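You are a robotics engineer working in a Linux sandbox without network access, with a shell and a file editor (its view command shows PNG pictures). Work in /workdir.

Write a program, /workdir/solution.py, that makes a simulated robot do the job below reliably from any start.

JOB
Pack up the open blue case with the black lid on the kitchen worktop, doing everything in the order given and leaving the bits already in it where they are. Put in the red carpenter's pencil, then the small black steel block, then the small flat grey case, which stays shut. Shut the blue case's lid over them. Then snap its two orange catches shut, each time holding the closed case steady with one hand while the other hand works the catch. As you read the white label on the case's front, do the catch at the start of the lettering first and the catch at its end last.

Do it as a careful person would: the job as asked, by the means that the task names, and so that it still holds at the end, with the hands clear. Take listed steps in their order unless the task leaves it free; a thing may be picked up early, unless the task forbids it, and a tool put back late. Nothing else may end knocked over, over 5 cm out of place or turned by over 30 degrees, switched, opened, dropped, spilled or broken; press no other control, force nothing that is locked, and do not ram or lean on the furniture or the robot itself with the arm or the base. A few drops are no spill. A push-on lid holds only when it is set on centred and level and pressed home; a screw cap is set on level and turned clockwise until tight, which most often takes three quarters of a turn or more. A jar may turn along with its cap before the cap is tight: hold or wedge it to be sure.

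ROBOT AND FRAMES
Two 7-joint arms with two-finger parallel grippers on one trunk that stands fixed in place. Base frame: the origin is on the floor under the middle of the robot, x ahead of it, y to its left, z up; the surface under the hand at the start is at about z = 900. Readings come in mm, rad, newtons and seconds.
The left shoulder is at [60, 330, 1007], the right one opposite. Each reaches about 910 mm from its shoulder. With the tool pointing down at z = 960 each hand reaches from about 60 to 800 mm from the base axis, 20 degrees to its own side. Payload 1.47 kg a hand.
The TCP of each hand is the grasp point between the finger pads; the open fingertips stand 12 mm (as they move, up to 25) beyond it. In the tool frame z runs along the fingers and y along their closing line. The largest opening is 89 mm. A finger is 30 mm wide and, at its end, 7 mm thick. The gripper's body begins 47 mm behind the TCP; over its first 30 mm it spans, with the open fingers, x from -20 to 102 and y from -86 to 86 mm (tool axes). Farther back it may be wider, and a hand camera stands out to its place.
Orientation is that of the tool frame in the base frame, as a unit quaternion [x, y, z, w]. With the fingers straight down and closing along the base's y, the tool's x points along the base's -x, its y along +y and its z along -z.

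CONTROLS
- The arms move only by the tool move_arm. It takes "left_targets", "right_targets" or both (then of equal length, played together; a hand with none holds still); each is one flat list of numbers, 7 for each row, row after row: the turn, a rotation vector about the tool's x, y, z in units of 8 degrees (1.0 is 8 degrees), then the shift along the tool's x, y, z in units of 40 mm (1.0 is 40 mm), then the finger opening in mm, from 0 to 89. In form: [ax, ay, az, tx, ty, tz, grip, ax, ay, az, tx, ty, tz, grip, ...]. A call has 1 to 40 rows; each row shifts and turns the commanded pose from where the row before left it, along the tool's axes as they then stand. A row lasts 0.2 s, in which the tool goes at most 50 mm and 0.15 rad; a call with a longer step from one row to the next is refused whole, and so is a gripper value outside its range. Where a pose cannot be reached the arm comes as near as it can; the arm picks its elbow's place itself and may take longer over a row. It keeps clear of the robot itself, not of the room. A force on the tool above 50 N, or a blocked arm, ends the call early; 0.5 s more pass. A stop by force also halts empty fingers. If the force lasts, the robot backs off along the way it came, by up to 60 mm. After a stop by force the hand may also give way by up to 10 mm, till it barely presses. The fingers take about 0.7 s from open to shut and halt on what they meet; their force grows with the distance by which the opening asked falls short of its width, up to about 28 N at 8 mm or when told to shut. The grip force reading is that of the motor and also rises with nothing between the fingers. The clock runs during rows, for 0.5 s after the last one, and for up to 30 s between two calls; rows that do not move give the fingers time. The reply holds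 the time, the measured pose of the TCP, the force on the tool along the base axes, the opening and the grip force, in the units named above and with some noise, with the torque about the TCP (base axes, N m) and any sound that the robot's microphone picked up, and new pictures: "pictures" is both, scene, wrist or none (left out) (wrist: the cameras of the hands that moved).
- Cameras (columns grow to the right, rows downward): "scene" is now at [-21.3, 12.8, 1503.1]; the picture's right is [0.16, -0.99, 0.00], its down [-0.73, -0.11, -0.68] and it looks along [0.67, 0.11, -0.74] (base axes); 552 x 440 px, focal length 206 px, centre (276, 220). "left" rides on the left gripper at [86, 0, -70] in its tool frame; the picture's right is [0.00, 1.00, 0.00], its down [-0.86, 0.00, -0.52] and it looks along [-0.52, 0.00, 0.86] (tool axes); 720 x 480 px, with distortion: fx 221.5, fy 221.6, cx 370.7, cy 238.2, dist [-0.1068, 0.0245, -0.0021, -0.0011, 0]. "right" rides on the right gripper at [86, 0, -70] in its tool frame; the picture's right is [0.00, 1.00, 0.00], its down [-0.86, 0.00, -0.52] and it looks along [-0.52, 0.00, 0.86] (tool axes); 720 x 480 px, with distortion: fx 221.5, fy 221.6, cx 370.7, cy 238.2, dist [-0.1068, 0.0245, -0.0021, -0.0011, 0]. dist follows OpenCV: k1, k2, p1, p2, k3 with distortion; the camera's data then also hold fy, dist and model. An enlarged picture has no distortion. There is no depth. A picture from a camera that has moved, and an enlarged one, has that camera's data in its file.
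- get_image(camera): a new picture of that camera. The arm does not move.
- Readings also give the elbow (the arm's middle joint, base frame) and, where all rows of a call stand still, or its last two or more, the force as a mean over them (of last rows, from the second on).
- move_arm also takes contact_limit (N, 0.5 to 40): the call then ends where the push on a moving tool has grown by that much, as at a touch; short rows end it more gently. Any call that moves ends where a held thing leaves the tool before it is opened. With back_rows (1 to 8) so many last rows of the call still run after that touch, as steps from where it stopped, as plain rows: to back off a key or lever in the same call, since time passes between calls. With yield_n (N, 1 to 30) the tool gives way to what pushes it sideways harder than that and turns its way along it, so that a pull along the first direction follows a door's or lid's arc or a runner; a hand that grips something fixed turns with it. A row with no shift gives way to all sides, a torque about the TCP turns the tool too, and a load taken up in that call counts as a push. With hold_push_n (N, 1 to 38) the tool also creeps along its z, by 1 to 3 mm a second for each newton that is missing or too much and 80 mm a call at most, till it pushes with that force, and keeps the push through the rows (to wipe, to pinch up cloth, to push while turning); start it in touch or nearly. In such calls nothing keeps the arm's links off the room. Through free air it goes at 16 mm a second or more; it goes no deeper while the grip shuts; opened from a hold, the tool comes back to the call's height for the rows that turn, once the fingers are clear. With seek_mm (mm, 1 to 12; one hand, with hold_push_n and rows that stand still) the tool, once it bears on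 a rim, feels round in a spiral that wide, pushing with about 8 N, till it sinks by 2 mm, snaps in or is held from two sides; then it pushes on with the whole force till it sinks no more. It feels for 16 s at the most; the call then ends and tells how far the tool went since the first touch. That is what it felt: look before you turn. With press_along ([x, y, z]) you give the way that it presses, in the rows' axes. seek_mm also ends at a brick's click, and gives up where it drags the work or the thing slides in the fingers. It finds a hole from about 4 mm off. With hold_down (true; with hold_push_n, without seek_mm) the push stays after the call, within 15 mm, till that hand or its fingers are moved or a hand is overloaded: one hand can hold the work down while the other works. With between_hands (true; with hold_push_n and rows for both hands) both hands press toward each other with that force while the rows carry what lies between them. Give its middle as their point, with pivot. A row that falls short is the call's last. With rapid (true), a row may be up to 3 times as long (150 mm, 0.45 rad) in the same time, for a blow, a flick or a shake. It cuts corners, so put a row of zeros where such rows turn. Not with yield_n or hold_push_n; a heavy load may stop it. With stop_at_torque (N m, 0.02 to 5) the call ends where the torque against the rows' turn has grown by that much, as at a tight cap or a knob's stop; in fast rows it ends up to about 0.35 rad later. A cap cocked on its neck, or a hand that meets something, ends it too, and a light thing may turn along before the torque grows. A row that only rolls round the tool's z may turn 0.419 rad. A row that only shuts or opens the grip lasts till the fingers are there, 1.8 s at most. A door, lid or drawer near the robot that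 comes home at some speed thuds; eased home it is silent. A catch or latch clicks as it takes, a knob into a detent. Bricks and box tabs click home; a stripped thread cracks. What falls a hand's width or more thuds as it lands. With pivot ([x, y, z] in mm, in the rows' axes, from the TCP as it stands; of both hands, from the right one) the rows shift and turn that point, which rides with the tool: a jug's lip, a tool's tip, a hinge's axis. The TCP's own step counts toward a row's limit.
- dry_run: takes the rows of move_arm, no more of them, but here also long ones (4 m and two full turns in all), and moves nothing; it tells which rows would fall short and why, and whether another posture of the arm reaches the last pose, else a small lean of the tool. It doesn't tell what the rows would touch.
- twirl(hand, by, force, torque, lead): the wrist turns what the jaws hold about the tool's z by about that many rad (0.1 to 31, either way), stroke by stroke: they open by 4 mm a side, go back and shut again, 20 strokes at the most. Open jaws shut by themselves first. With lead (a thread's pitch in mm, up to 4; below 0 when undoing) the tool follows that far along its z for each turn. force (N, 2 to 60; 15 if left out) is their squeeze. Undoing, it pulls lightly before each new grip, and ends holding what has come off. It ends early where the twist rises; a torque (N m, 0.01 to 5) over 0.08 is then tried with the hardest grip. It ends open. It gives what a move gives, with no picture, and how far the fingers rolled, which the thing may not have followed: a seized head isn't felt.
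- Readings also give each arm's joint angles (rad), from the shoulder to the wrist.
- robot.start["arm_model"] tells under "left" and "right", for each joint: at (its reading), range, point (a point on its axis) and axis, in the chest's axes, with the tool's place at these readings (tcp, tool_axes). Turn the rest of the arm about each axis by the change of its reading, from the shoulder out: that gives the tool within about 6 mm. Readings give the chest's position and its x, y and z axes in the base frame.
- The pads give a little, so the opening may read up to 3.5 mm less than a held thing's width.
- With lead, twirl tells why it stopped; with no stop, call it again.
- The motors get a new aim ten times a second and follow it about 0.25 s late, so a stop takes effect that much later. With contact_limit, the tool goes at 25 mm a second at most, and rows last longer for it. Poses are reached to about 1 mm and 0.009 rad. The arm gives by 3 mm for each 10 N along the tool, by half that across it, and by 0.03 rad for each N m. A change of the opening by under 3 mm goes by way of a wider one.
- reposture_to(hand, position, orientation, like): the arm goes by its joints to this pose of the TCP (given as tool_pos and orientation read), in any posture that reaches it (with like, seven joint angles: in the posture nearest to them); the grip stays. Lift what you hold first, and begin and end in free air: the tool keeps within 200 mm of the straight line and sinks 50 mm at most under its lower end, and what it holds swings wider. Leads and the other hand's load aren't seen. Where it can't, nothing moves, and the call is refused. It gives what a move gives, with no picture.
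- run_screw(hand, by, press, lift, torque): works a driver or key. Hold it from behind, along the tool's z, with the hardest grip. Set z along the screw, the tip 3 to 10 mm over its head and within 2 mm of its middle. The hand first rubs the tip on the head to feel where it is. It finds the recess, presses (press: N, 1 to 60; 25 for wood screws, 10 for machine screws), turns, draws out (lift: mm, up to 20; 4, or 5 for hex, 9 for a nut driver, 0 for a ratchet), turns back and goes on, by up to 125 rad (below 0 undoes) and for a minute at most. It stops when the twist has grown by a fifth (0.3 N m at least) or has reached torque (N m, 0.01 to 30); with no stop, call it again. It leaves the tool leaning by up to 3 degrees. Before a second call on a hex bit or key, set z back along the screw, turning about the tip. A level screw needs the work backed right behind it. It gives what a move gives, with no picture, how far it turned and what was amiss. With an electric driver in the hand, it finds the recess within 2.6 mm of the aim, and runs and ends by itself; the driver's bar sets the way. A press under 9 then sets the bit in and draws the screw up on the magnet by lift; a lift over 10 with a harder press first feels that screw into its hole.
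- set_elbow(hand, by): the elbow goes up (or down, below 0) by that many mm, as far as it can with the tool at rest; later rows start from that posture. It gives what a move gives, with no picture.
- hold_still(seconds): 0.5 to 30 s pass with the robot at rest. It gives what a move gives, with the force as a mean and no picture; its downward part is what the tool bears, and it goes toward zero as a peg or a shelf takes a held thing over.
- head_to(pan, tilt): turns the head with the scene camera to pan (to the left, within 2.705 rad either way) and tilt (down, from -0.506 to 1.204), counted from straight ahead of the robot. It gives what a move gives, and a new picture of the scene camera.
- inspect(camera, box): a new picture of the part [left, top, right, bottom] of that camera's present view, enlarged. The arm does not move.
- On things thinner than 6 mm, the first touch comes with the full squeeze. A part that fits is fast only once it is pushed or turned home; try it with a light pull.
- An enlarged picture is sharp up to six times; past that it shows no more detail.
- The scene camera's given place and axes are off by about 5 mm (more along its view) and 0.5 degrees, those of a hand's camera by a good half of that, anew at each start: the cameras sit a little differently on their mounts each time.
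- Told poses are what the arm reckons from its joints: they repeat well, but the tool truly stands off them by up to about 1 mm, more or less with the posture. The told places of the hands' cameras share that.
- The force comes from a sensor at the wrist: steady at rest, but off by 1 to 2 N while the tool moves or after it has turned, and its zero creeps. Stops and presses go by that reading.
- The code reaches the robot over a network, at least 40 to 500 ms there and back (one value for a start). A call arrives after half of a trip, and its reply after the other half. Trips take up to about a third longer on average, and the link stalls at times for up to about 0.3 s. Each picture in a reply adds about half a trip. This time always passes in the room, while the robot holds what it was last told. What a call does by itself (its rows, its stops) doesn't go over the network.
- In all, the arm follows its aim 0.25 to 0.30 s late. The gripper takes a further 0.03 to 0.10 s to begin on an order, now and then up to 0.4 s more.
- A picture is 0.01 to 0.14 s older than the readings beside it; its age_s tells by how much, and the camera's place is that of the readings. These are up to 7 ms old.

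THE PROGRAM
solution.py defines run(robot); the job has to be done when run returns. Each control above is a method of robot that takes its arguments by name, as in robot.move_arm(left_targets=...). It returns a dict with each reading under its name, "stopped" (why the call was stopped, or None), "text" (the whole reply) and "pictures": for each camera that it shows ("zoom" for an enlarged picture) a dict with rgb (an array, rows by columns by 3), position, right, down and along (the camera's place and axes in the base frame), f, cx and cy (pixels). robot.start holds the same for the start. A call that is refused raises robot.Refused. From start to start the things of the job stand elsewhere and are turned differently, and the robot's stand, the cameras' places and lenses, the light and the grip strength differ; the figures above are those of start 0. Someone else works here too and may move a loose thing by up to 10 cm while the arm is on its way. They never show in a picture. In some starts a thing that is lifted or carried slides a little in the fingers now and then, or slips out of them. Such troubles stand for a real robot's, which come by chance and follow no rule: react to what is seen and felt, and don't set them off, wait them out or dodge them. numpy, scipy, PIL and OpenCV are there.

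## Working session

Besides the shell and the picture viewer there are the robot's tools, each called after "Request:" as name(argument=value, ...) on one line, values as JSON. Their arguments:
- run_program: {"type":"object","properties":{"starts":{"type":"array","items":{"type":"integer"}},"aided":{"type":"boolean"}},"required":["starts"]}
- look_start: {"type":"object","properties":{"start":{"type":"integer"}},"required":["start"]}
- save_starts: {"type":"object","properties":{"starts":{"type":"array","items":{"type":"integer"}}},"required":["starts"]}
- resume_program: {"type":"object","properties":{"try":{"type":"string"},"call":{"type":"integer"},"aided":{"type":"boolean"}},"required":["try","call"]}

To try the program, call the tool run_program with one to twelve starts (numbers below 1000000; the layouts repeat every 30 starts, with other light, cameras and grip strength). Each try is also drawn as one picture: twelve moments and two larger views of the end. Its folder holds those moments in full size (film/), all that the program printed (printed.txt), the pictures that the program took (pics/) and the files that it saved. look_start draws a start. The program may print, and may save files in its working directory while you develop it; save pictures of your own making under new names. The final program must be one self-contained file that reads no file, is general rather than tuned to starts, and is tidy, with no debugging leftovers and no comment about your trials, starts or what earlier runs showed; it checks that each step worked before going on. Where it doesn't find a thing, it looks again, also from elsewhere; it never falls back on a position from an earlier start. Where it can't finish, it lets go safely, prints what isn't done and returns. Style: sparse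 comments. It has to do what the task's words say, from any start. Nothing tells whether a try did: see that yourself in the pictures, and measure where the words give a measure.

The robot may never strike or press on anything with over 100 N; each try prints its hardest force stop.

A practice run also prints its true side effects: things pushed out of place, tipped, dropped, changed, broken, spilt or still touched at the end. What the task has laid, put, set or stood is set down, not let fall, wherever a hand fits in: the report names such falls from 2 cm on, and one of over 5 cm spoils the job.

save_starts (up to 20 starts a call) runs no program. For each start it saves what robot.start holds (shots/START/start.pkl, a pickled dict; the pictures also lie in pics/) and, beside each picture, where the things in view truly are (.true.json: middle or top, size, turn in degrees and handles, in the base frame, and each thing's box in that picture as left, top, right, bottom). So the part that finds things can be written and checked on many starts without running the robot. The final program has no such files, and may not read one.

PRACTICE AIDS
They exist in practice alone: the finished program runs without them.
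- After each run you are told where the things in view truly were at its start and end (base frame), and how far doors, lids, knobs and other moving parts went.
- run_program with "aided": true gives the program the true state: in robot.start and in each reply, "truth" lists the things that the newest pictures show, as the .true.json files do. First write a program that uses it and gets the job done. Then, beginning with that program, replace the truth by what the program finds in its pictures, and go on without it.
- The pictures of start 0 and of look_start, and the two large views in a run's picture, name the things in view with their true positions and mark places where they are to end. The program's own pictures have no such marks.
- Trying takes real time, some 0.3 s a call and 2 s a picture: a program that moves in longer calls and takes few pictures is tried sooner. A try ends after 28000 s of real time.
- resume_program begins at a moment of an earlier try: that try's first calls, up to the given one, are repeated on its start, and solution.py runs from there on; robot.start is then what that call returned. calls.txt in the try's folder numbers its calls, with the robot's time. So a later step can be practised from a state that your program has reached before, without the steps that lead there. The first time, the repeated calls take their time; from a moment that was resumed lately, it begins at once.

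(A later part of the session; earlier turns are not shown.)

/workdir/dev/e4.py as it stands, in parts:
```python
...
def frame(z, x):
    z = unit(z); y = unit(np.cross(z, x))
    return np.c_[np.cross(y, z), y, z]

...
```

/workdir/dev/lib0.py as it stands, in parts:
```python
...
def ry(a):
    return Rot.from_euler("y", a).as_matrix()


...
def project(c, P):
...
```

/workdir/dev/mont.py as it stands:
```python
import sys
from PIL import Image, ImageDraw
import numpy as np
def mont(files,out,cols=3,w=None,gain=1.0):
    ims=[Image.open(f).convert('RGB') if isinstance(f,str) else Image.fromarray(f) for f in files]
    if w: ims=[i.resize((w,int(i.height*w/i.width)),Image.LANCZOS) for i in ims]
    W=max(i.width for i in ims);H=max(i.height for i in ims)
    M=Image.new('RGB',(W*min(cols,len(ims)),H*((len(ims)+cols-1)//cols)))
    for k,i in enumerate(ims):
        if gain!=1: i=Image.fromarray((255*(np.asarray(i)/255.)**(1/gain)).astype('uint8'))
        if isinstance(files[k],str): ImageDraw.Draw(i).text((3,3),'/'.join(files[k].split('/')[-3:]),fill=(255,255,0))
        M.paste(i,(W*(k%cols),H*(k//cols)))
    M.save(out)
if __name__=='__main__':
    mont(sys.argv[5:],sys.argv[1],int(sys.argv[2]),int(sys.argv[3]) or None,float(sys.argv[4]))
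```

Request:
run_program(starts=[0], aided=true)

```text
start 0: the program ran to its end; ended at 73 s after 28 calls; force stops 0; side effects: none; picture: runs/008_start0/film.png
truly, at the start (base frame, mm): carpenter pencil middle [325.0, 335.0, 904.0], turned 93.0 degrees; boring bit case top [540.0, 102.0, 905.0], turned -90.0 degrees; steel spacer middle [475.0, -271.0, 909.0], turned 170.0 degrees; driver bit case middle [532.0, -122.0, 911.0], turned 97.0 degrees; boring bit case lid middle [662.0, 102.0, 1085.0], turned to 95.0 degrees (shut 0.0, open 105.0); boring bit case middle [540.0, 102.0, 935.0], turned -90.0 degrees; left case catch middle [408.0, 198.0, 966.0], turned to 45.0 degrees (shut 0.0, open 80.0); right case catch middle [408.0, 6.0, 966.0], turned to 45.0 degrees (shut 0.0, open 80.0); work glove middle [643.0, -199.0, 1463.0]; driver bit case lid middle [532.0, -122.0, 929.0], turned to -0.0 degrees (shut 0.0, open 105.0)
truly, at the end (base frame, mm): carpenter pencil middle [325.0, 335.0, 904.0], turned 93.0 degrees; steel spacer middle [475.0, -271.0, 909.0], turned 170.0 degrees; driver bit case middle [532.0, -122.0, 911.0], turned 97.0 degrees; boring bit case lid middle [544.0, 102.0, 977.0], turned to -0.0 degrees (shut 0.0, open 105.0); boring bit case middle [545.0, 102.0, 935.0], turned -91.0 degrees; left case catch middle [434.0, 201.0, 973.0], turned to -0.0 degrees (shut 0.0, open 80.0); right case catch middle [411.0, 9.0, 966.0], turned to 45.2 degrees (shut 0.0, open 80.0); driver bit case lid middle [532.0, -122.0, 929.0], turned to -0.0 degrees (shut 0.0, open 105.0); driver bit case catch middle [569.0, -117.0, 928.0], turned to -0.0 degrees (shut 0.0, open 80.0)
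truly, parts that move: boring bit case lid turns from 0 (shut) to 105 (open) degrees: 95 at the start, -0 to 95 on the way, -0 at the end; left case catch turns from 0 (shut) to 80 (open) degrees: 45 at the start, -0 to 45.1 on the way, -0 at the end; right case catch turns from 0 (shut) to 80 (open) degrees: 45 at the start, 45 to 45.2 on the way, 45.2 at the end; driver bit case lid turns from 0 (shut) to 105 (open) degrees: -0 at the start, -0 to -0 on the way, -0 at the end; driver bit case catch turns from 0 (shut) to 80 (open) degrees: -0 at the start, -0 to -0 on the way, -0 at the end; clamp pad slides from -12 (shut) to 8 (open) mm: 0.1 at the start, 0.1 to 0.1 on the way, 0.1 at the end
p 0.0 q [0.616, -0.897, -0.325, 2.976, -1.026, 0.401, 0.981] el [-91.9, 458.0, 1229.0]
    [(' case lid', -0.0, [540.0, 103.0, 977.0]), ('ase catch', -0.0, [427.0, 199.0, 973.0]), ('ase catch', 45.2, [409.0, 7.0, 966.0])] []
left t 67.6 at [396.7, 203.0, 981.7] want [397.2 202.5 981.4] F [-6.3, 1.0, -0.5] gap 0.0 q [0.623, -0.888, -0.333, 2.965, -1.023, 0.405, 0.96] el [-89.0, 458.0, 1229.9]
    [(' case lid', -0.0, [541.0, 103.0, 977.0]), ('ase catch', -0.0, [429.0, 200.0, 973.0]), ('ase catch', 45.2, [410.0, 8.0, 966.0])] []
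left t 68.7 at [399.0, 203.0, 982.3] want [399.2 202.5 981.4] F [-8.5, 2.6, 2.0] gap 0.0 q [0.618, -0.873, -0.33, 2.958, -1.026, 0.396, 0.974] el [-87.1, 455.0, 1233.0]
    [(' case lid', -0.0, [543.0, 103.0, 977.0]), ('ase catch', -0.0, [431.0, 200.0, 973.0]), ('ase catch', 45.2, [410.0, 9.0, 966.0])] []
left t 69.8 at [401.5, 202.1, 981.8] want [401.2 202.5 981.4] F [-9.2, 3.5, 3.3] gap 0.0 q [0.611, -0.857, -0.33, 2.953, -1.038, 0.379, 0.981] el [-84.9, 452.2, 1235.8]
    [(' case lid', -0.0, [544.0, 102.0, 977.0]), ('ase catch', -0.0, [434.0, 201.0, 973.0]), ('ase catch', 45.2, [411.0, 9.0, 966.0])] []
left t 71.3 at [358.3, 202.7, 979.5] want [357.2 202.5 981.4] F [0.3, 0.3, 0.1] gap 0.0 q [0.686, -1.133, -0.284, 3.074, -0.935, 0.576, 0.93] el [-120.0, 496.0, 1177.0]
    [(' case lid', -0.0, [544.0, 102.0, 977.0]), ('ase catch', -0.0, [434.0, 201.0, 973.0]), ('ase catch', 45.2, [411.0, 9.0, 966.0])] []
time_s: 71.3
left_tool_pos: [358.3, 202.7, 979.5]
left_orientation: [0.92, -0.083, 0.382, 0.032]
left_contact_force: [0.3, 0.3, 0.1]
left_torque: [-0.01, 0.05, -0.04]
left_finger_gap: 0.0
left_gripper_force: 22.7
left_joint angles: [0.686, -1.133, -0.284, 3.074, -0.935, 0.576, 0.93]
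left_elbow: [-120.0, 496.0, 1177.0]
right_tool_pos: [493.9, 33.1, 1006.8]
right_orientation: [0.868, 0.496, 0.007, 0.004]
right_contact_force: [2.5, -2.4, 24.8]
right_still pressing with: 25
right_torque: [-0.36, 0.16, 0.04]
right_finger_gap: 0.0
right_gripper_force: 22.2
right_joint angles: [0.003, 0.422, 0.878, 1.538, -0.344, 1.328, -0.12]
right_elbow: [211.0, -289.1, 1259.9]
left joints allow a turn about the tool's z of: [4.189, -2.967]
chest position: [-0.3, -0.1, 1007.0]
chest axes: [[1.0, 0.0, 0.0004], [0.0, 1.0, 0.0001], [-0.0004, -0.0001, 1.0]]
head pan, tilt: [0.157, 0.827]
right t 72.7 at [487.4, 30.2, 1042.7] want [ 490.   32. 1060.] F [0.1, 0.0, -0.4] gap 0.0 q [0.014, 0.408, 0.885, 1.443, -0.305, 1.445, -0.154] el [206.1, -287.1, 1262.9]
```

```bash
cd /workdir; cat runs/008_start0/printed.txt | cut -c1-200 | head -64
```

```text
right t 6.5 at [329.8, 30.9, 1079.6] want [ 330   30 1080] F [0.1, -0.3, 0.2] gap 0.0 q [0.086, -0.756, 0.892, 2.414, 0.028, 0.663, 0.806] el [-120.0, -303.9, 1242.8]
left t 11.7 at [450.1, 330.9, 1129.5] want [ 450  330 1130] F [-0.8, 0.7, 0.3] gap 88.8 q [0.284, -0.284, -0.234, 1.859, -0.068, 1.562, -0.112] el [32.0, 351.0, 1303.0]
left t 17.1 at [645.7, 316.6, 1163.3] want [ 645.1  317.1 1163.4] F [0.2, 0.6, -1.2] gap 88.8 q [0.159, 0.333, -0.691, 1.662, 1.576, 1.742, 1.278] el [197.8, 342.1, 1271.2]
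left t 19.1 at [668.2, 252.5, 1153.3] want [ 668.7  252.  1153.1] F [-0.1, 0.6, -0.2] gap 88.8 q [0.258, 0.321, -0.628, 1.684, 1.602, 1.578, 1.276] el [196.0, 325.9, 1272.0]
    [(' case lid', 95.0, [662.0, 102.0, 1085.0]), ('ase catch', 45.0, [408.0, 198.0, 966.0]), ('ase catch', 45.0, [408.0, 6.0, 966.0])] []
left t 25.3 at [495.3, 252.0, 1066.2] want [ 495.6  252.  1066.6] F [-0.7, 1.0, -1.2] gap 36.0 q [0.271, -0.192, -0.625, 2.405, 1.372, 1.403, -0.161] el [55.1, 363.1, 1302.9]
    [(' case lid', 26.8, [552.0, 102.0, 1026.0]), ('ase catch', 45.0, [408.0, 198.0, 966.0]), ('ase catch', 45.0, [408.0, 6.0, 966.0])] []
right t 26.7 at [362.4, 100.7, 1044.4] want [ 363.   100.1 1044.4] F [0.1, -0.1, 0.1] gap 0.0 q [-0.276, -0.583, 1.258, 2.234, -0.075, 0.571, 0.958] el [-68.9, -242.0, 1259.8]
right t 29.0 at [413.9, 98.9, 1055.6] want [ 413.   100.1 1054.4] F [0.6, -0.7, 0.3] gap 0.0 q [-0.452, -0.503, 1.333, 2.161, -0.124, 0.522, 0.918] el [-35.0, -227.1, 1269.9]
    [(' case lid', 26.9, [552.0, 102.0, 1027.0]), ('ase catch', 45.0, [408.0, 198.0, 966.0]), ('ase catch', 45.0, [408.0, 6.0, 966.0])] []
left t 31.0 at [484.3, 252.5, 1044.8] want [ 484.2  252.  1044.2] F [-0.3, 0.5, 0.1] gap 35.5 q [0.264, -0.173, -0.639, 2.445, 1.365, 1.421, -0.363] el [60.0, 363.2, 1303.0]
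    [(' case lid', 21.7, [548.0, 102.0, 1018.0]), ('ase catch', 45.0, [408.0, 198.0, 966.0]), ('ase catch', 45.0, [408.0, 6.0, 966.0])] []
left t 33.0 at [460.6, 317.8, 1054.8] want [ 460.7  317.1 1054.6] F [-0.8, 0.5, 0.2] gap 49.6 q [0.225, -0.178, -0.803, 2.4, 1.215, 1.562, -0.349] el [53.0, 369.9, 1302.0]
    [(' case lid', 21.7, [548.0, 102.0, 1018.0]), ('ase catch', 45.1, [408.0, 198.0, 966.0]), ('ase catch', 45.1, [408.0, 6.0, 966.0])] []
right t 36.8 at [395.4, 100.2, 979.8] want [395.8 100.1 980.1] F [0.3, -0.5, -0.4] gap 0.0 q [-0.539, -0.555, 1.494, 2.297, -0.112, 0.356, 1.014] el [-43.1, -208.0, 1258.0]
    [(' case lid', 2.6, [539.0, 102.0, 982.0]), ('ase catch', 45.1, [408.0, 198.0, 966.0]), ('ase catch', 45.1, [408.0, 6.0, 966.0])] []
right t 39.8 at [395.5, 100.6, 953.2] want [395.2 100.1 953. ] F [0.5, -0.7, 0.5] gap 0.0 q [-0.614, -0.593, 1.587, 2.32, -0.103, 0.298, 1.052] el [-44.1, -192.0, 1248.9]
    [(' case lid', -0.0, [539.0, 102.0, 977.0]), ('ase catch', 45.1, [408.0, 198.0, 966.0]), ('ase catch', 45.1, [408.0, 6.0, 966.0])] []
right t 42.8 at [335.8, 99.7, 1022.8] want [ 335.2  100.1 1023. ] F [0.8, -0.5, 0.5] gap 0.0 q [-0.204, -0.623, 1.258, 2.306, -0.056, 0.545, 1.016] el [-85.0, -249.1, 1254.1]
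    [(' case lid', -0.0, [539.0, 102.0, 977.0]), ('ase catch', 45.1, [408.0, 198.0, 966.0]), ('ase catch', 45.1, [408.0, 6.0, 966.0])] []
right t 45.6 at [489.0, 33.1, 1060.9] want [ 490.   32. 1060.] F [-0.2, -0.4, 0.6] gap 0.0 q [0.031, 0.426, 0.901, 1.375, -0.337, 1.499, -0.138] el [209.1, -283.8, 1260.0]
right t 47.0 at [490.6, 31.8, 1015.7] want [ 490.   32. 1015.] F [-0.1, -0.2, 0.6] gap 0.0 q [-0.005, 0.421, 0.89, 1.515, -0.33, 1.365, -0.136] el [210.1, -290.0, 1261.0]
STOPPED stopped in row 7 (right hand): the force on the tool changed by as much as was asked; the commanded pose now lies on the row's line, as far along as the tool got
right t 49.1 at [490.5, 31.7, 1006.9] want [490.  32. 995.] F [-0.1, -0.1, 0.5] gap 0.0 q [-0.007, 0.422, 0.887, 1.538, -0.332, 1.34, -0.134] el [210.8, -290.0, 1261.2]
time_s: 50.8
left_tool_pos: [460.4, 317.0, 1055.0]
left_orientation: [0.712, 0.26, -0.004, 0.653]
left_contact_force: [-0.7, 0.6, -0.1]
left_mean force: [-0.62, 0.56, -0.01]
left_torque: [0.07, 0.0, 0.01]
left_finger_gap: 49.6
left_gripper_force: 0.1
left_joint angles: [0.225, -0.176, -0.803, 2.4, 1.215, 1.564, -0.349]
left_elbow: [53.0, 369.9, 1302.0]
right_tool_pos: [490.4, 31.9, 1006.7]
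right_orientation: [0.866, 0.5, 0.003, 0.002]
right_contact_force: [-6.0, -7.5, 25.4]
right_mean force: [-4.73, -5.84, 19.06]
right_still pressing with: 25
right_torque: [-0.31, 0.24, 0.01]
right_finger_gap: 0.0
right_gripper_force: 22.5
right_joint angles: [-0.005, 0.419, 0.885, 1.543, -0.335, 1.333, -0.133]
right_elbow: [209.9, -289.9, 1260.9]
right joints allow a turn about the tool's z of: [3.316, -3.316]
chest position: [-0.3, -0.2, 1007.1]
chest axes: [[1.0, 0.0, 0.0006], [0.0, 1.0, 0.0002], [-0.0006, -0.0002, 1.0]]
head pan, tilt: [0.157, 0.827]
left t 56.5 at [350.4, 202.4, 943.1] want [350.4 202.5 943.8] F [-0.5, 0.6, 1.0] gap 0.0 q [0.606, -1.086, -0.281, 3.156, -1.045, 0.45, 1.031] el [-125.2, 476.0, 1187.9]
left t 60.3 at [379.2, 203.2, 972.9] want [378.7 202.5 972. ] F [-0.6, 0.2, -1.0] gap 0.0 q [0.627, -0.974, -0.318, 3.03, -1.018, 0.44, 0.967] el [-104.0, 469.2, 1213.1]
    [(' case lid', -0.0, [540.0, 103.0, 977.0]), ('ase catch', 36.3, [412.0, 199.0, 969.0]), ('ase catch', 45.1, [409.0, 7.0, 966.0])] []
left t 61.6 at [381.5, 202.0, 974.9] want [382.1 202.5 975.3] F [-0.6, -0.2, -0.3] gap 0.0 q [0.625, -0.958, -0.305, 3.018, -1.016, 0.44, 0.983] el [-102.1, 465.9, 1215.9]
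    [(' case lid', -0.0, [540.0, 103.0, 977.0]), ('ase catch', 29.7, [414.0, 199.0, 970.0]), ('ase catch', 45.1, [409.0, 7.0, 966.0])] []
left t 62.9 at [386.2, 202.7, 978.3] want [386.  202.5 978. ] F [-0.6, 0.1, -0.7] gap 0.0 q [0.627, -0.942, -0.312, 3.0, -1.012, 0.436, 0.974] el [-99.1, 465.1, 1220.0]
    [(' case lid', -0.0, [540.0, 103.0, 977.0]), ('ase catch', 18.0, [419.0, 199.0, 972.0]), ('ase catch', 45.1, [409.0, 7.0, 966.0])] []
left t 64.2 at [390.7, 203.5, 980.5] want [390.3 202.5 979.9] F [0.0, 0.1, 0.2] gap 0.0 q [0.627, -0.925, -0.328, 2.988, -1.019, 0.422, 0.96] el [-95.0, 463.1, 1223.0]
    [(' case lid', -0.0, [540.0, 103.0, 977.0]), ('ase catch', 0.1, [427.0, 199.0, 973.0]), ('ase catch', 45.2, [409.0, 7.0, 966.0])] ['heard: click']
left t 65.3 at [392.1, 201.8, 980.0] want [392.6 202.5 980.6] F [0.2, -0.1, 0.0] gap 0.0 q [0.623, -0.908, -0.325, 2.981, -1.025, 0.41, 0.969] el [-92.9, 460.1, 1227.2]
    [(' case lid', -0.0, [540.0, 103.0, 977.0]), ('ase catch', 0.1, [427.0, 199.0, 973.0]), ('ase catch', 45.2, [409.0, 7.0, 966.0])] []
left t 66.5 at [394.4, 202.4, 980.6] want [394.9 202.5 981.1] F [-1.5, 0.1, -1.0] gap 0.0 q [0.616, -0.897, -0.325, 2.976, -1.026, 0.401, 0.981] el [-91.9, 458.0, 1229.0]
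    [(' case lid', -0.0, [540.0, 103.0, 977.0]), ('ase catch', -0.0, [427.0, 199.0, 973.0]), ('ase catch', 45.2, [409.0, 7.0, 966.0])] []
left t 67.6 at [396.7, 203.0, 981.7] want [397.2 202.5 981.4] F [-6.3, 1.0, -0.5] gap 0.0 q [0.623, -0.888, -0.333, 2.965, -1.023, 0.405, 0.96] el [-89.0, 458.0, 1229.9]
    [(' case lid', -0.0, [541.0, 103.0, 977.0]), ('ase catch', -0.0, [429.0, 200.0, 973.0]), ('ase catch', 45.2, [410.0, 8.0, 966.0])] []
left t 68.7 at [399.0, 203.0, 982.3] want [399.2 202.5 981.4] F [-8.5, 2.6, 2.0] gap 0.0 q [0.618, -0.873, -0.33, 2.958, -1.026, 0.396, 0.974] el [-87.1, 455.0, 1233.0]
```

```bash
cd /workdir/dev; cat > ov.py <<'E'
from lib0 import *
from mont import mont
def box(lo,hi):
    return np.array([[x,y,z] for x in (lo[0],hi[0]) for y in (lo[1],hi[1]) for z in (lo[2],hi[2])],float)
E=[(i,j) for i in range(8) for j in range(i) if bin(i^j).count('1')==1]
def draw(im,c,B,col,s):
    for i,j in E:
        P=np.linspace(B[i],B[j],12)
        if ((P-c['position'])@c['along']).min()<15: continue
        cv2.polylines(im,[(((project(c,P)+.5)*s-.5)*16).astype('int32')],False,col,1,cv2.LINE_AA,4)
def view(name,cam,lid,cl,cr,O=(540,102,900),s=1.5):
    c=pickle.load(open(f'../runs/008_start0/{name}.pkl','rb'))['pictures'][cam]
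    im=cv2.resize((255*(c['rgb']/255.)**.6).astype('uint8'),None,fx=s,fy=s,interpolation=cv2.INTER_CUBIC)
    O=np.array(O,float)
    draw(im,c,O+box([-110,-150,0],[110,150,70]),(0,255,0),s)
    for b in (box([-220,-150,-1],[0,150,7]),box([-242,-30,-1],[-220,30,7])):
        draw(im,c,O+[110,0,74]+b@ry(lid*D).T,(255,255,0),s)
    for v,a in((96,cl),(-96,cr)):
        for b in (box([-2,-18,0],[2,18,38]),box([-2,-18,34],[14,18,38])):
            draw(im,c,O+[-115,v,48]+b@ry(-a*D).T,(0,255,255),s)
    return im
if __name__=='__main__':
  mont([view('front','right',95,45,45),view('side','left',95,45,45),view('tab','right',26.8,45,45),view('shut','right',0,45,45),view('catch','left',0,45,45),view('top2','right',0,0,45,(545,102,900))],'m.png',2)
E
python3 ov.py
```

```text
(no output)
```

View /workdir/dev/m.png

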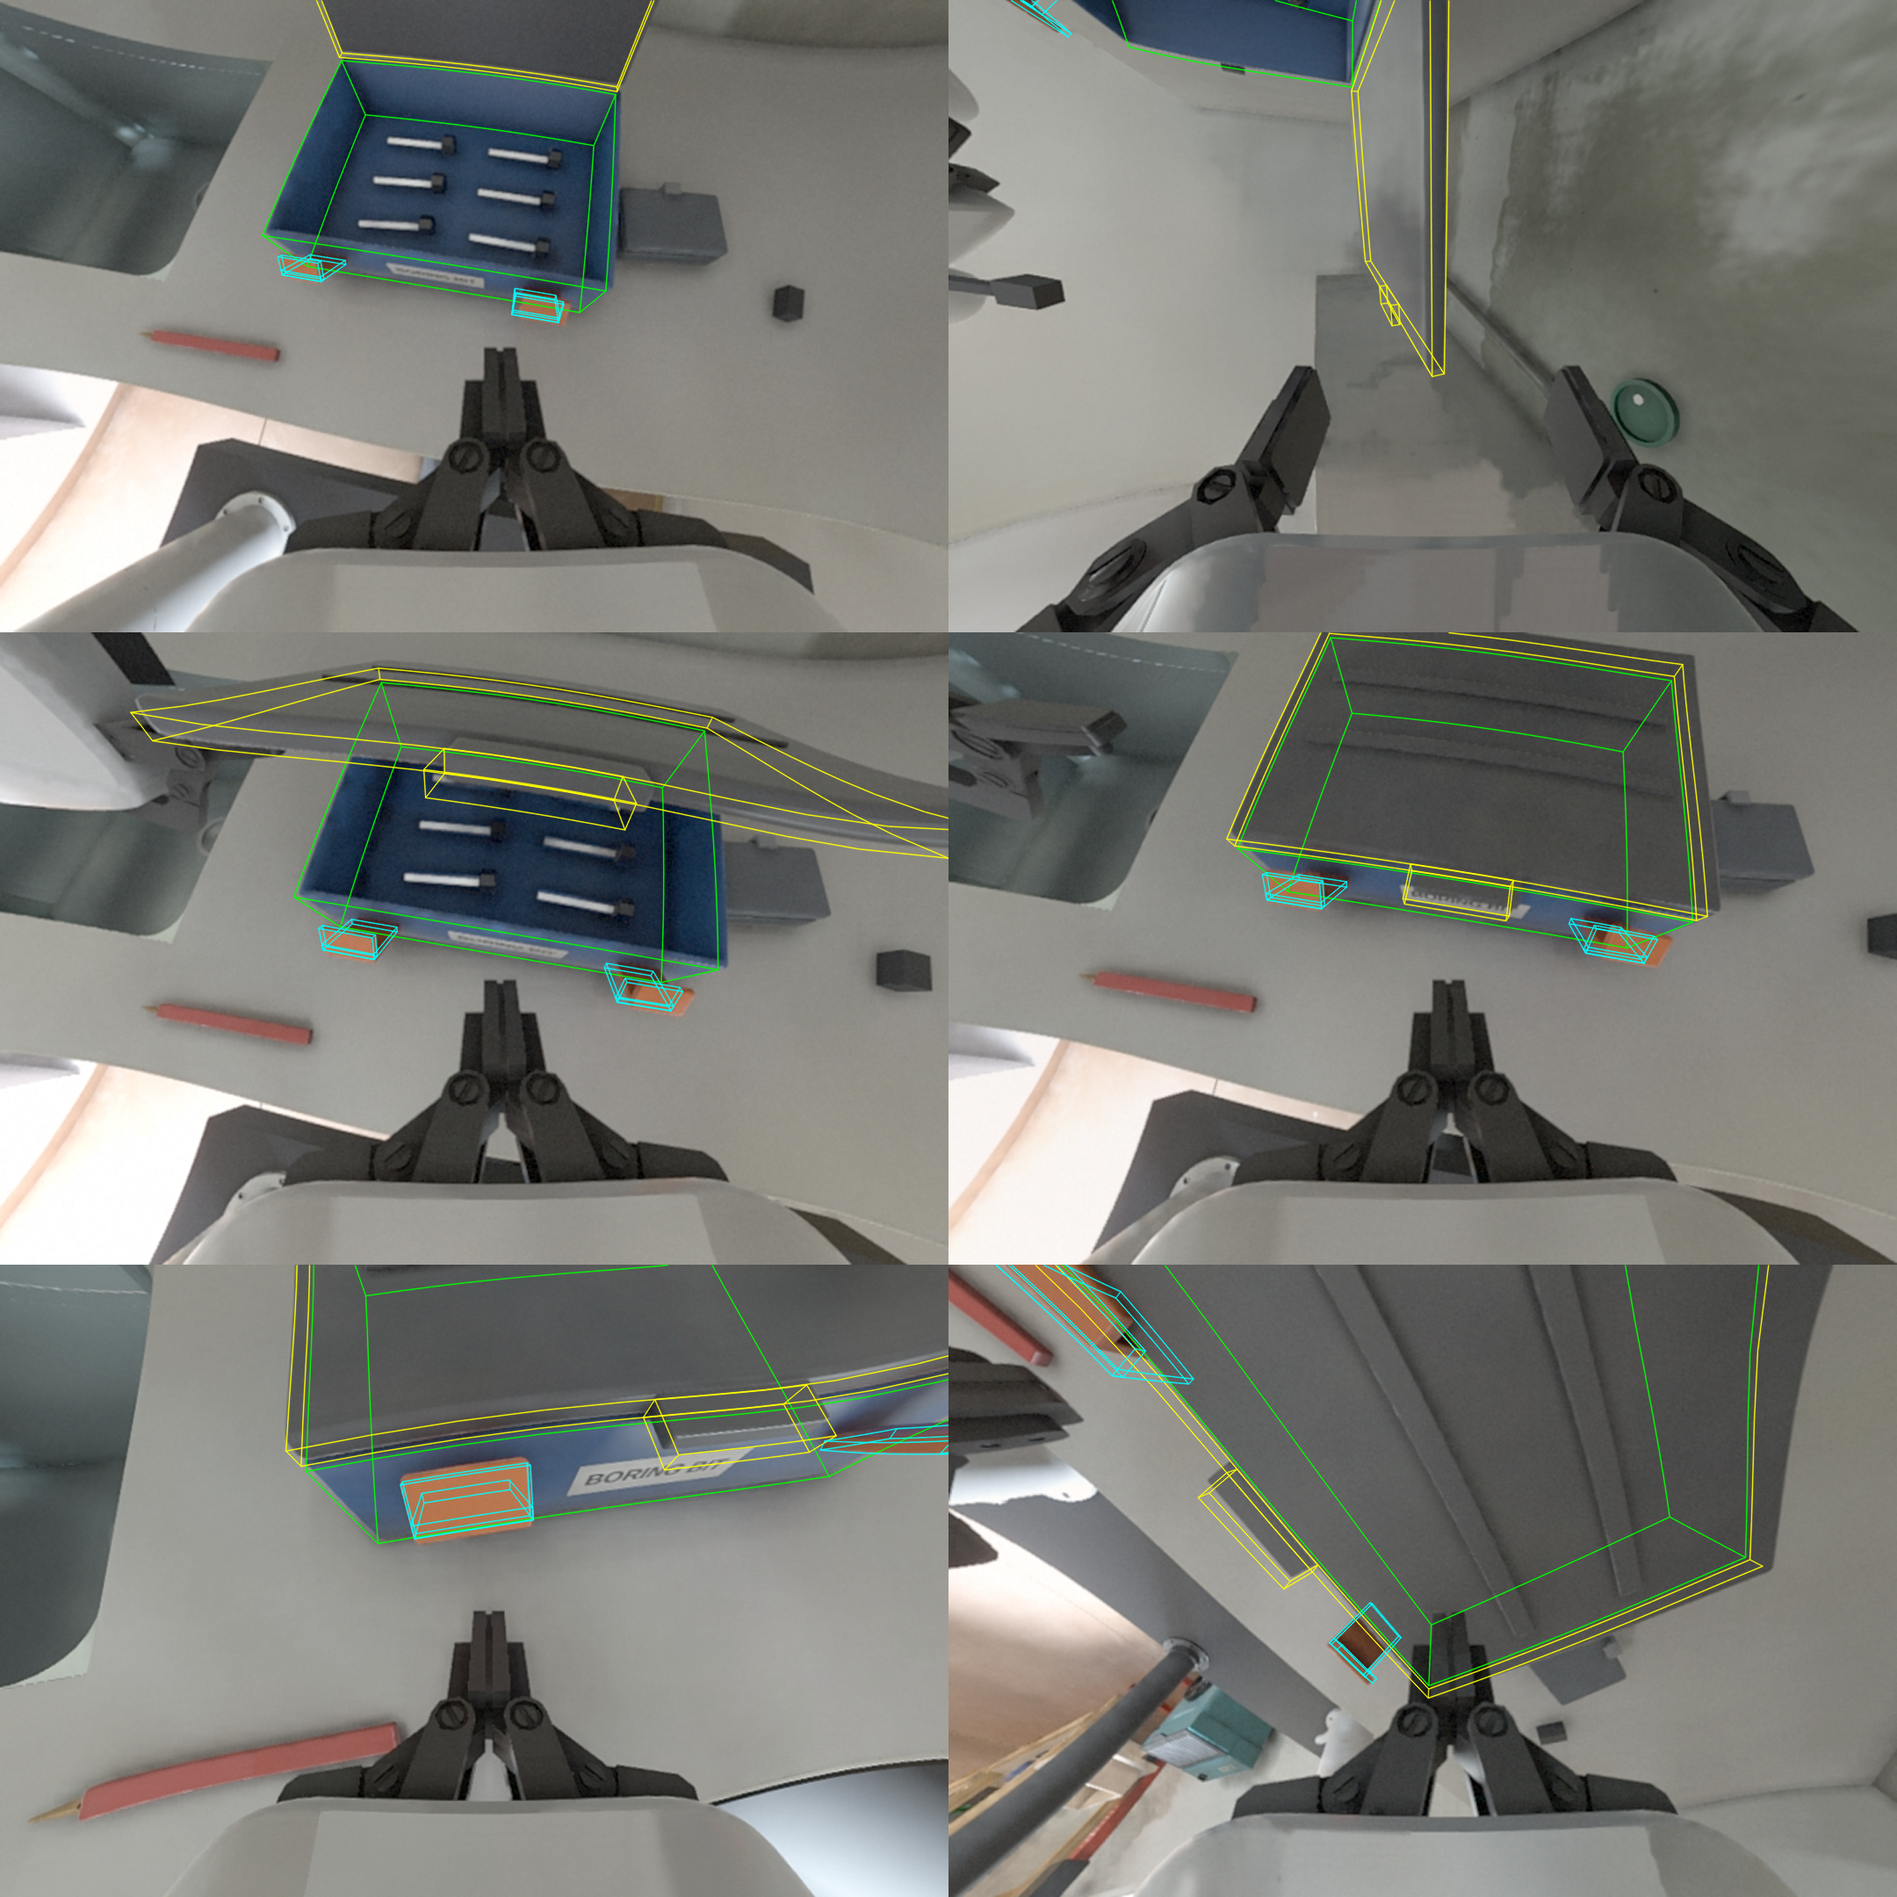

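```bash
mkdir -p /workdir/src; cd /workdir/src; cat > a_geo.py <<'E'
"""Packs the pencil, the steel block and the grey case into the blue case, shuts its lid and snaps its catches.

Lengths are in mm and angles in rad. A pose is a 4 x 4 matrix in the base frame.
"""
import itertools
from functools import lru_cache

import cv2
import numpy as np
from scipy.ndimage import gaussian_filter1d, map_coordinates
from scipy.spatial.transform import Rotation

DEG = np.pi / 180
X, Y, Z = np.eye(3)
TABLE = 900.0
SIDE = {"left": 1, "right": -1}
WIDE = 89


class Failed(Exception):
    """A step could not be done."""


# Geometry

def unit(v):
    return np.asarray(v, float) / np.linalg.norm(v)


def wrap(angle):
    return (angle + np.pi) % (2 * np.pi) - np.pi


def shift(x, y, z):
    pose = np.eye(4)
    pose[:3, 3] = x, y, z
    return pose


def turn(vector):
    pose = np.eye(4)
    pose[:3, :3] = cv2.Rodrigues(np.asarray(vector, float))[0]
    return pose


def rotvec(pose):
    return Rotation.from_matrix(pose[:3, :3]).as_rotvec()


def flat(x, y, yaw, z=TABLE):
    return shift(x, y, z) @ turn(Z * yaw)


def yaw_of(pose):
    return np.arctan2(pose[1, 0], pose[0, 0])


def apply(pose, points):
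    return np.asarray(points, float) @ pose[:3, :3].T + pose[:3, 3]


def inverse(pose):
    return np.linalg.inv(pose)


def lifted(pose, by):
    return shift(0, 0, by) @ pose


@lru_cache(maxsize=None)
def box_surface(size, spacing):
    axes = [np.linspace(-0.5, 0.5, int(np.ceil(s / spacing)) + 1) for s in size]
    grid = np.stack(np.meshgrid(*axes), -1).reshape(-1, 3)
    return grid[np.abs(grid).max(1) > 0.499] * size


class Box:
    def __init__(self, pose, size):
        self.pose, self.size = pose, np.abs(np.array(size, float))
        self.centre = pose[:3, 3]

    def moved(self, pose):
        return Box(pose @ self.pose, self.size)

    def grown(self, by):
        return Box(self.pose, self.size + 2 * np.asarray(by))

    def points(self, spacing=1e6):
        return apply(self.pose, box_surface(tuple(self.size), spacing))

    def distance(self, points):
        d = np.abs((points - self.centre) @ self.pose[:3, :3]) - self.size / 2
        return np.linalg.norm(np.maximum(d, 0), axis=-1) + np.minimum(d.max(-1), 0)


def span(x, y, z):
    low, high = np.array([x, y, z], float).T
    return Box(shift(*(low + high) / 2), high - low)


def strut(a, b, width, depth):
    a, b = np.array(a, float), np.array(b, float)
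    pose = shift(*(a + b) / 2) @ turn(unit(np.cross(Z, b - a)) * np.arccos(unit(b - a)[2]))
    return Box(pose, (width, depth, np.linalg.norm(b - a)))


# The hand, in its tool frame

def tip(gap):
    """How far the fingertips stand beyond the TCP."""
    return np.sqrt(55 ** 2 - (gap / 2 - 9.5) ** 2) - 30


def fingers(gap):
    g, t = gap / 2, tip(gap)
    return [part for s in (1, -1) for part in (span((-16, 16), (s * g, s * (g + 7)), (t - 41, t)),
                                               span((-8, 8), (s * (g + 7), s * (g + 14)), (t - 44, t - 9)))]


def gripper(gap):
    g, t = gap / 2, tip(gap)
    y, z = (np.interp(gap, [0, 25, 45, 76, 89], v) for v in ([52, 63, 70, 79, 83], [-44, -50, -55, -67, -74]))
    parts = fingers(gap) + [span((-26, 33), (-52, 52), (-90, -48)), span((-38, 38), (-52, 52), (-160, -90))]
    for s in (1, -1):
        parts += [strut((0, s * (g + 10), t - 42), (0, s * 20, -76), 28, 15),
                  strut((0, s * (g + 12), t - 47), (0, s * y, z), 16, 17),
                  strut((0, s * y, z), (0, s * 40, -90), 16, 15)]
    return parts


@lru_cache(maxsize=None)
def hand_points(gap):
    camera = [strut((86, 0, -70), (102, 0, -96), 30, 30), strut((36, 0, -125), (86, 0, -95), 12, 12)]
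    return np.vstack([b.points(6 if i < 4 else 10) for i, b in enumerate(gripper(gap) + camera)])

E
cat > ../dev/t1.py <<'E'
import sys,pickle; sys.path.insert(0,'/workdir/src')
from a_geo import *
from mont import mont
ims=[]
for s,h in ((1,'right'),(5,'right'),(17,'right'),(24,'right')):
    st=pickle.load(open(f'/workdir/shots/{s}/start.pkl','rb')); c=st['pictures'][h]
    T=shift(*st[h+'_tool_pos'])@turn(Rotation.from_quat(st[h+'_orientation']).as_rotvec())
    C=shift(*c['position']);C[:3,:3]=np.c_[c['right'],c['down'],c['along']]
    print(np.round(inverse(T)@C,3),c['f'],c['cx'],c['cy'],c['dist'])
    K=np.array([[c['f'],0,c['cx']],[0,c['fy'],c['cy']],[0,0,1]]);N=np.array([[700,0,540],[0,700,0],[0,0,1.]])
    im=cv2.remap(c['rgb'],*cv2.initUndistortRectifyMap(K,c['dist'],None,N,(1080,600),cv2.CV_32FC1),cv2.INTER_CUBIC)
    im=(255*(im/255.)**.6).astype('uint8')
    for b in gripper(st[h+'_finger_gap']):
        P=apply(inverse(C)@T,b.points(5));P=P[P[:,2]>5]
        uv=(P@N.T)[:,:2]/P[:,2:]
        cv2.polylines(im,[cv2.convexHull(uv.astype('int32'))],True,(0,255,0),1)
    ims.append(im)
mont(ims,'/workdir/dev/m.png',2)
E
cd ../dev; python3 t1.py
```

```text
[[-1.00e-03 -8.56e-01 -5.16e-01  8.65e+01]
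 [ 1.00e+00 -0.00e+00 -2.00e-03 -5.00e-01]
 [ 1.00e-03 -5.16e-01  8.56e-01 -6.94e+01]
 [ 0.00e+00  0.00e+00  0.00e+00  1.00e+00]] 221.5 370.7 238.2 [-0.1068  0.0245 -0.0021 -0.0011  0.    ]
[[ 0.00e+00 -8.56e-01 -5.17e-01  8.59e+01]
 [ 1.00e+00 -1.00e-03  1.00e-03 -1.00e-01]
 [-1.00e-03 -5.17e-01  8.56e-01 -6.95e+01]
 [ 0.00e+00  0.00e+00  0.00e+00  1.00e+00]] 221.5 370.7 238.2 [-0.1068  0.0245 -0.0021 -0.0011  0.    ]
[[ 1.0000e-03 -8.5700e-01 -5.1500e-01  8.5899e+01]
 [ 1.0000e+00 -0.0000e+00  1.0000e-03 -4.1000e-01]
 [-1.0000e-03 -5.1500e-01  8.5700e-01 -6.9099e+01]
 [ 0.0000e+00  0.0000e+00  0.0000e+00  1.0000e+00]] 221.5 370.7 238.2 [-0.1068  0.0245 -0.0021 -0.0011  0.    ]
[[-2.00e-03 -8.56e-01 -5.17e-01  8.58e+01]
 [ 1.00e+00 -1.00e-03 -2.00e-03 -2.00e-01]
 [ 2.00e-03 -5.17e-01  8.56e-01 -6.91e+01]
 [ 0.00e+00  0.00e+00  0.00e+00  1.00e+00]] 221.5 370.7 238.2 [-0.1068  0.0245 -0.0021 -0.0011  0.    ]
```

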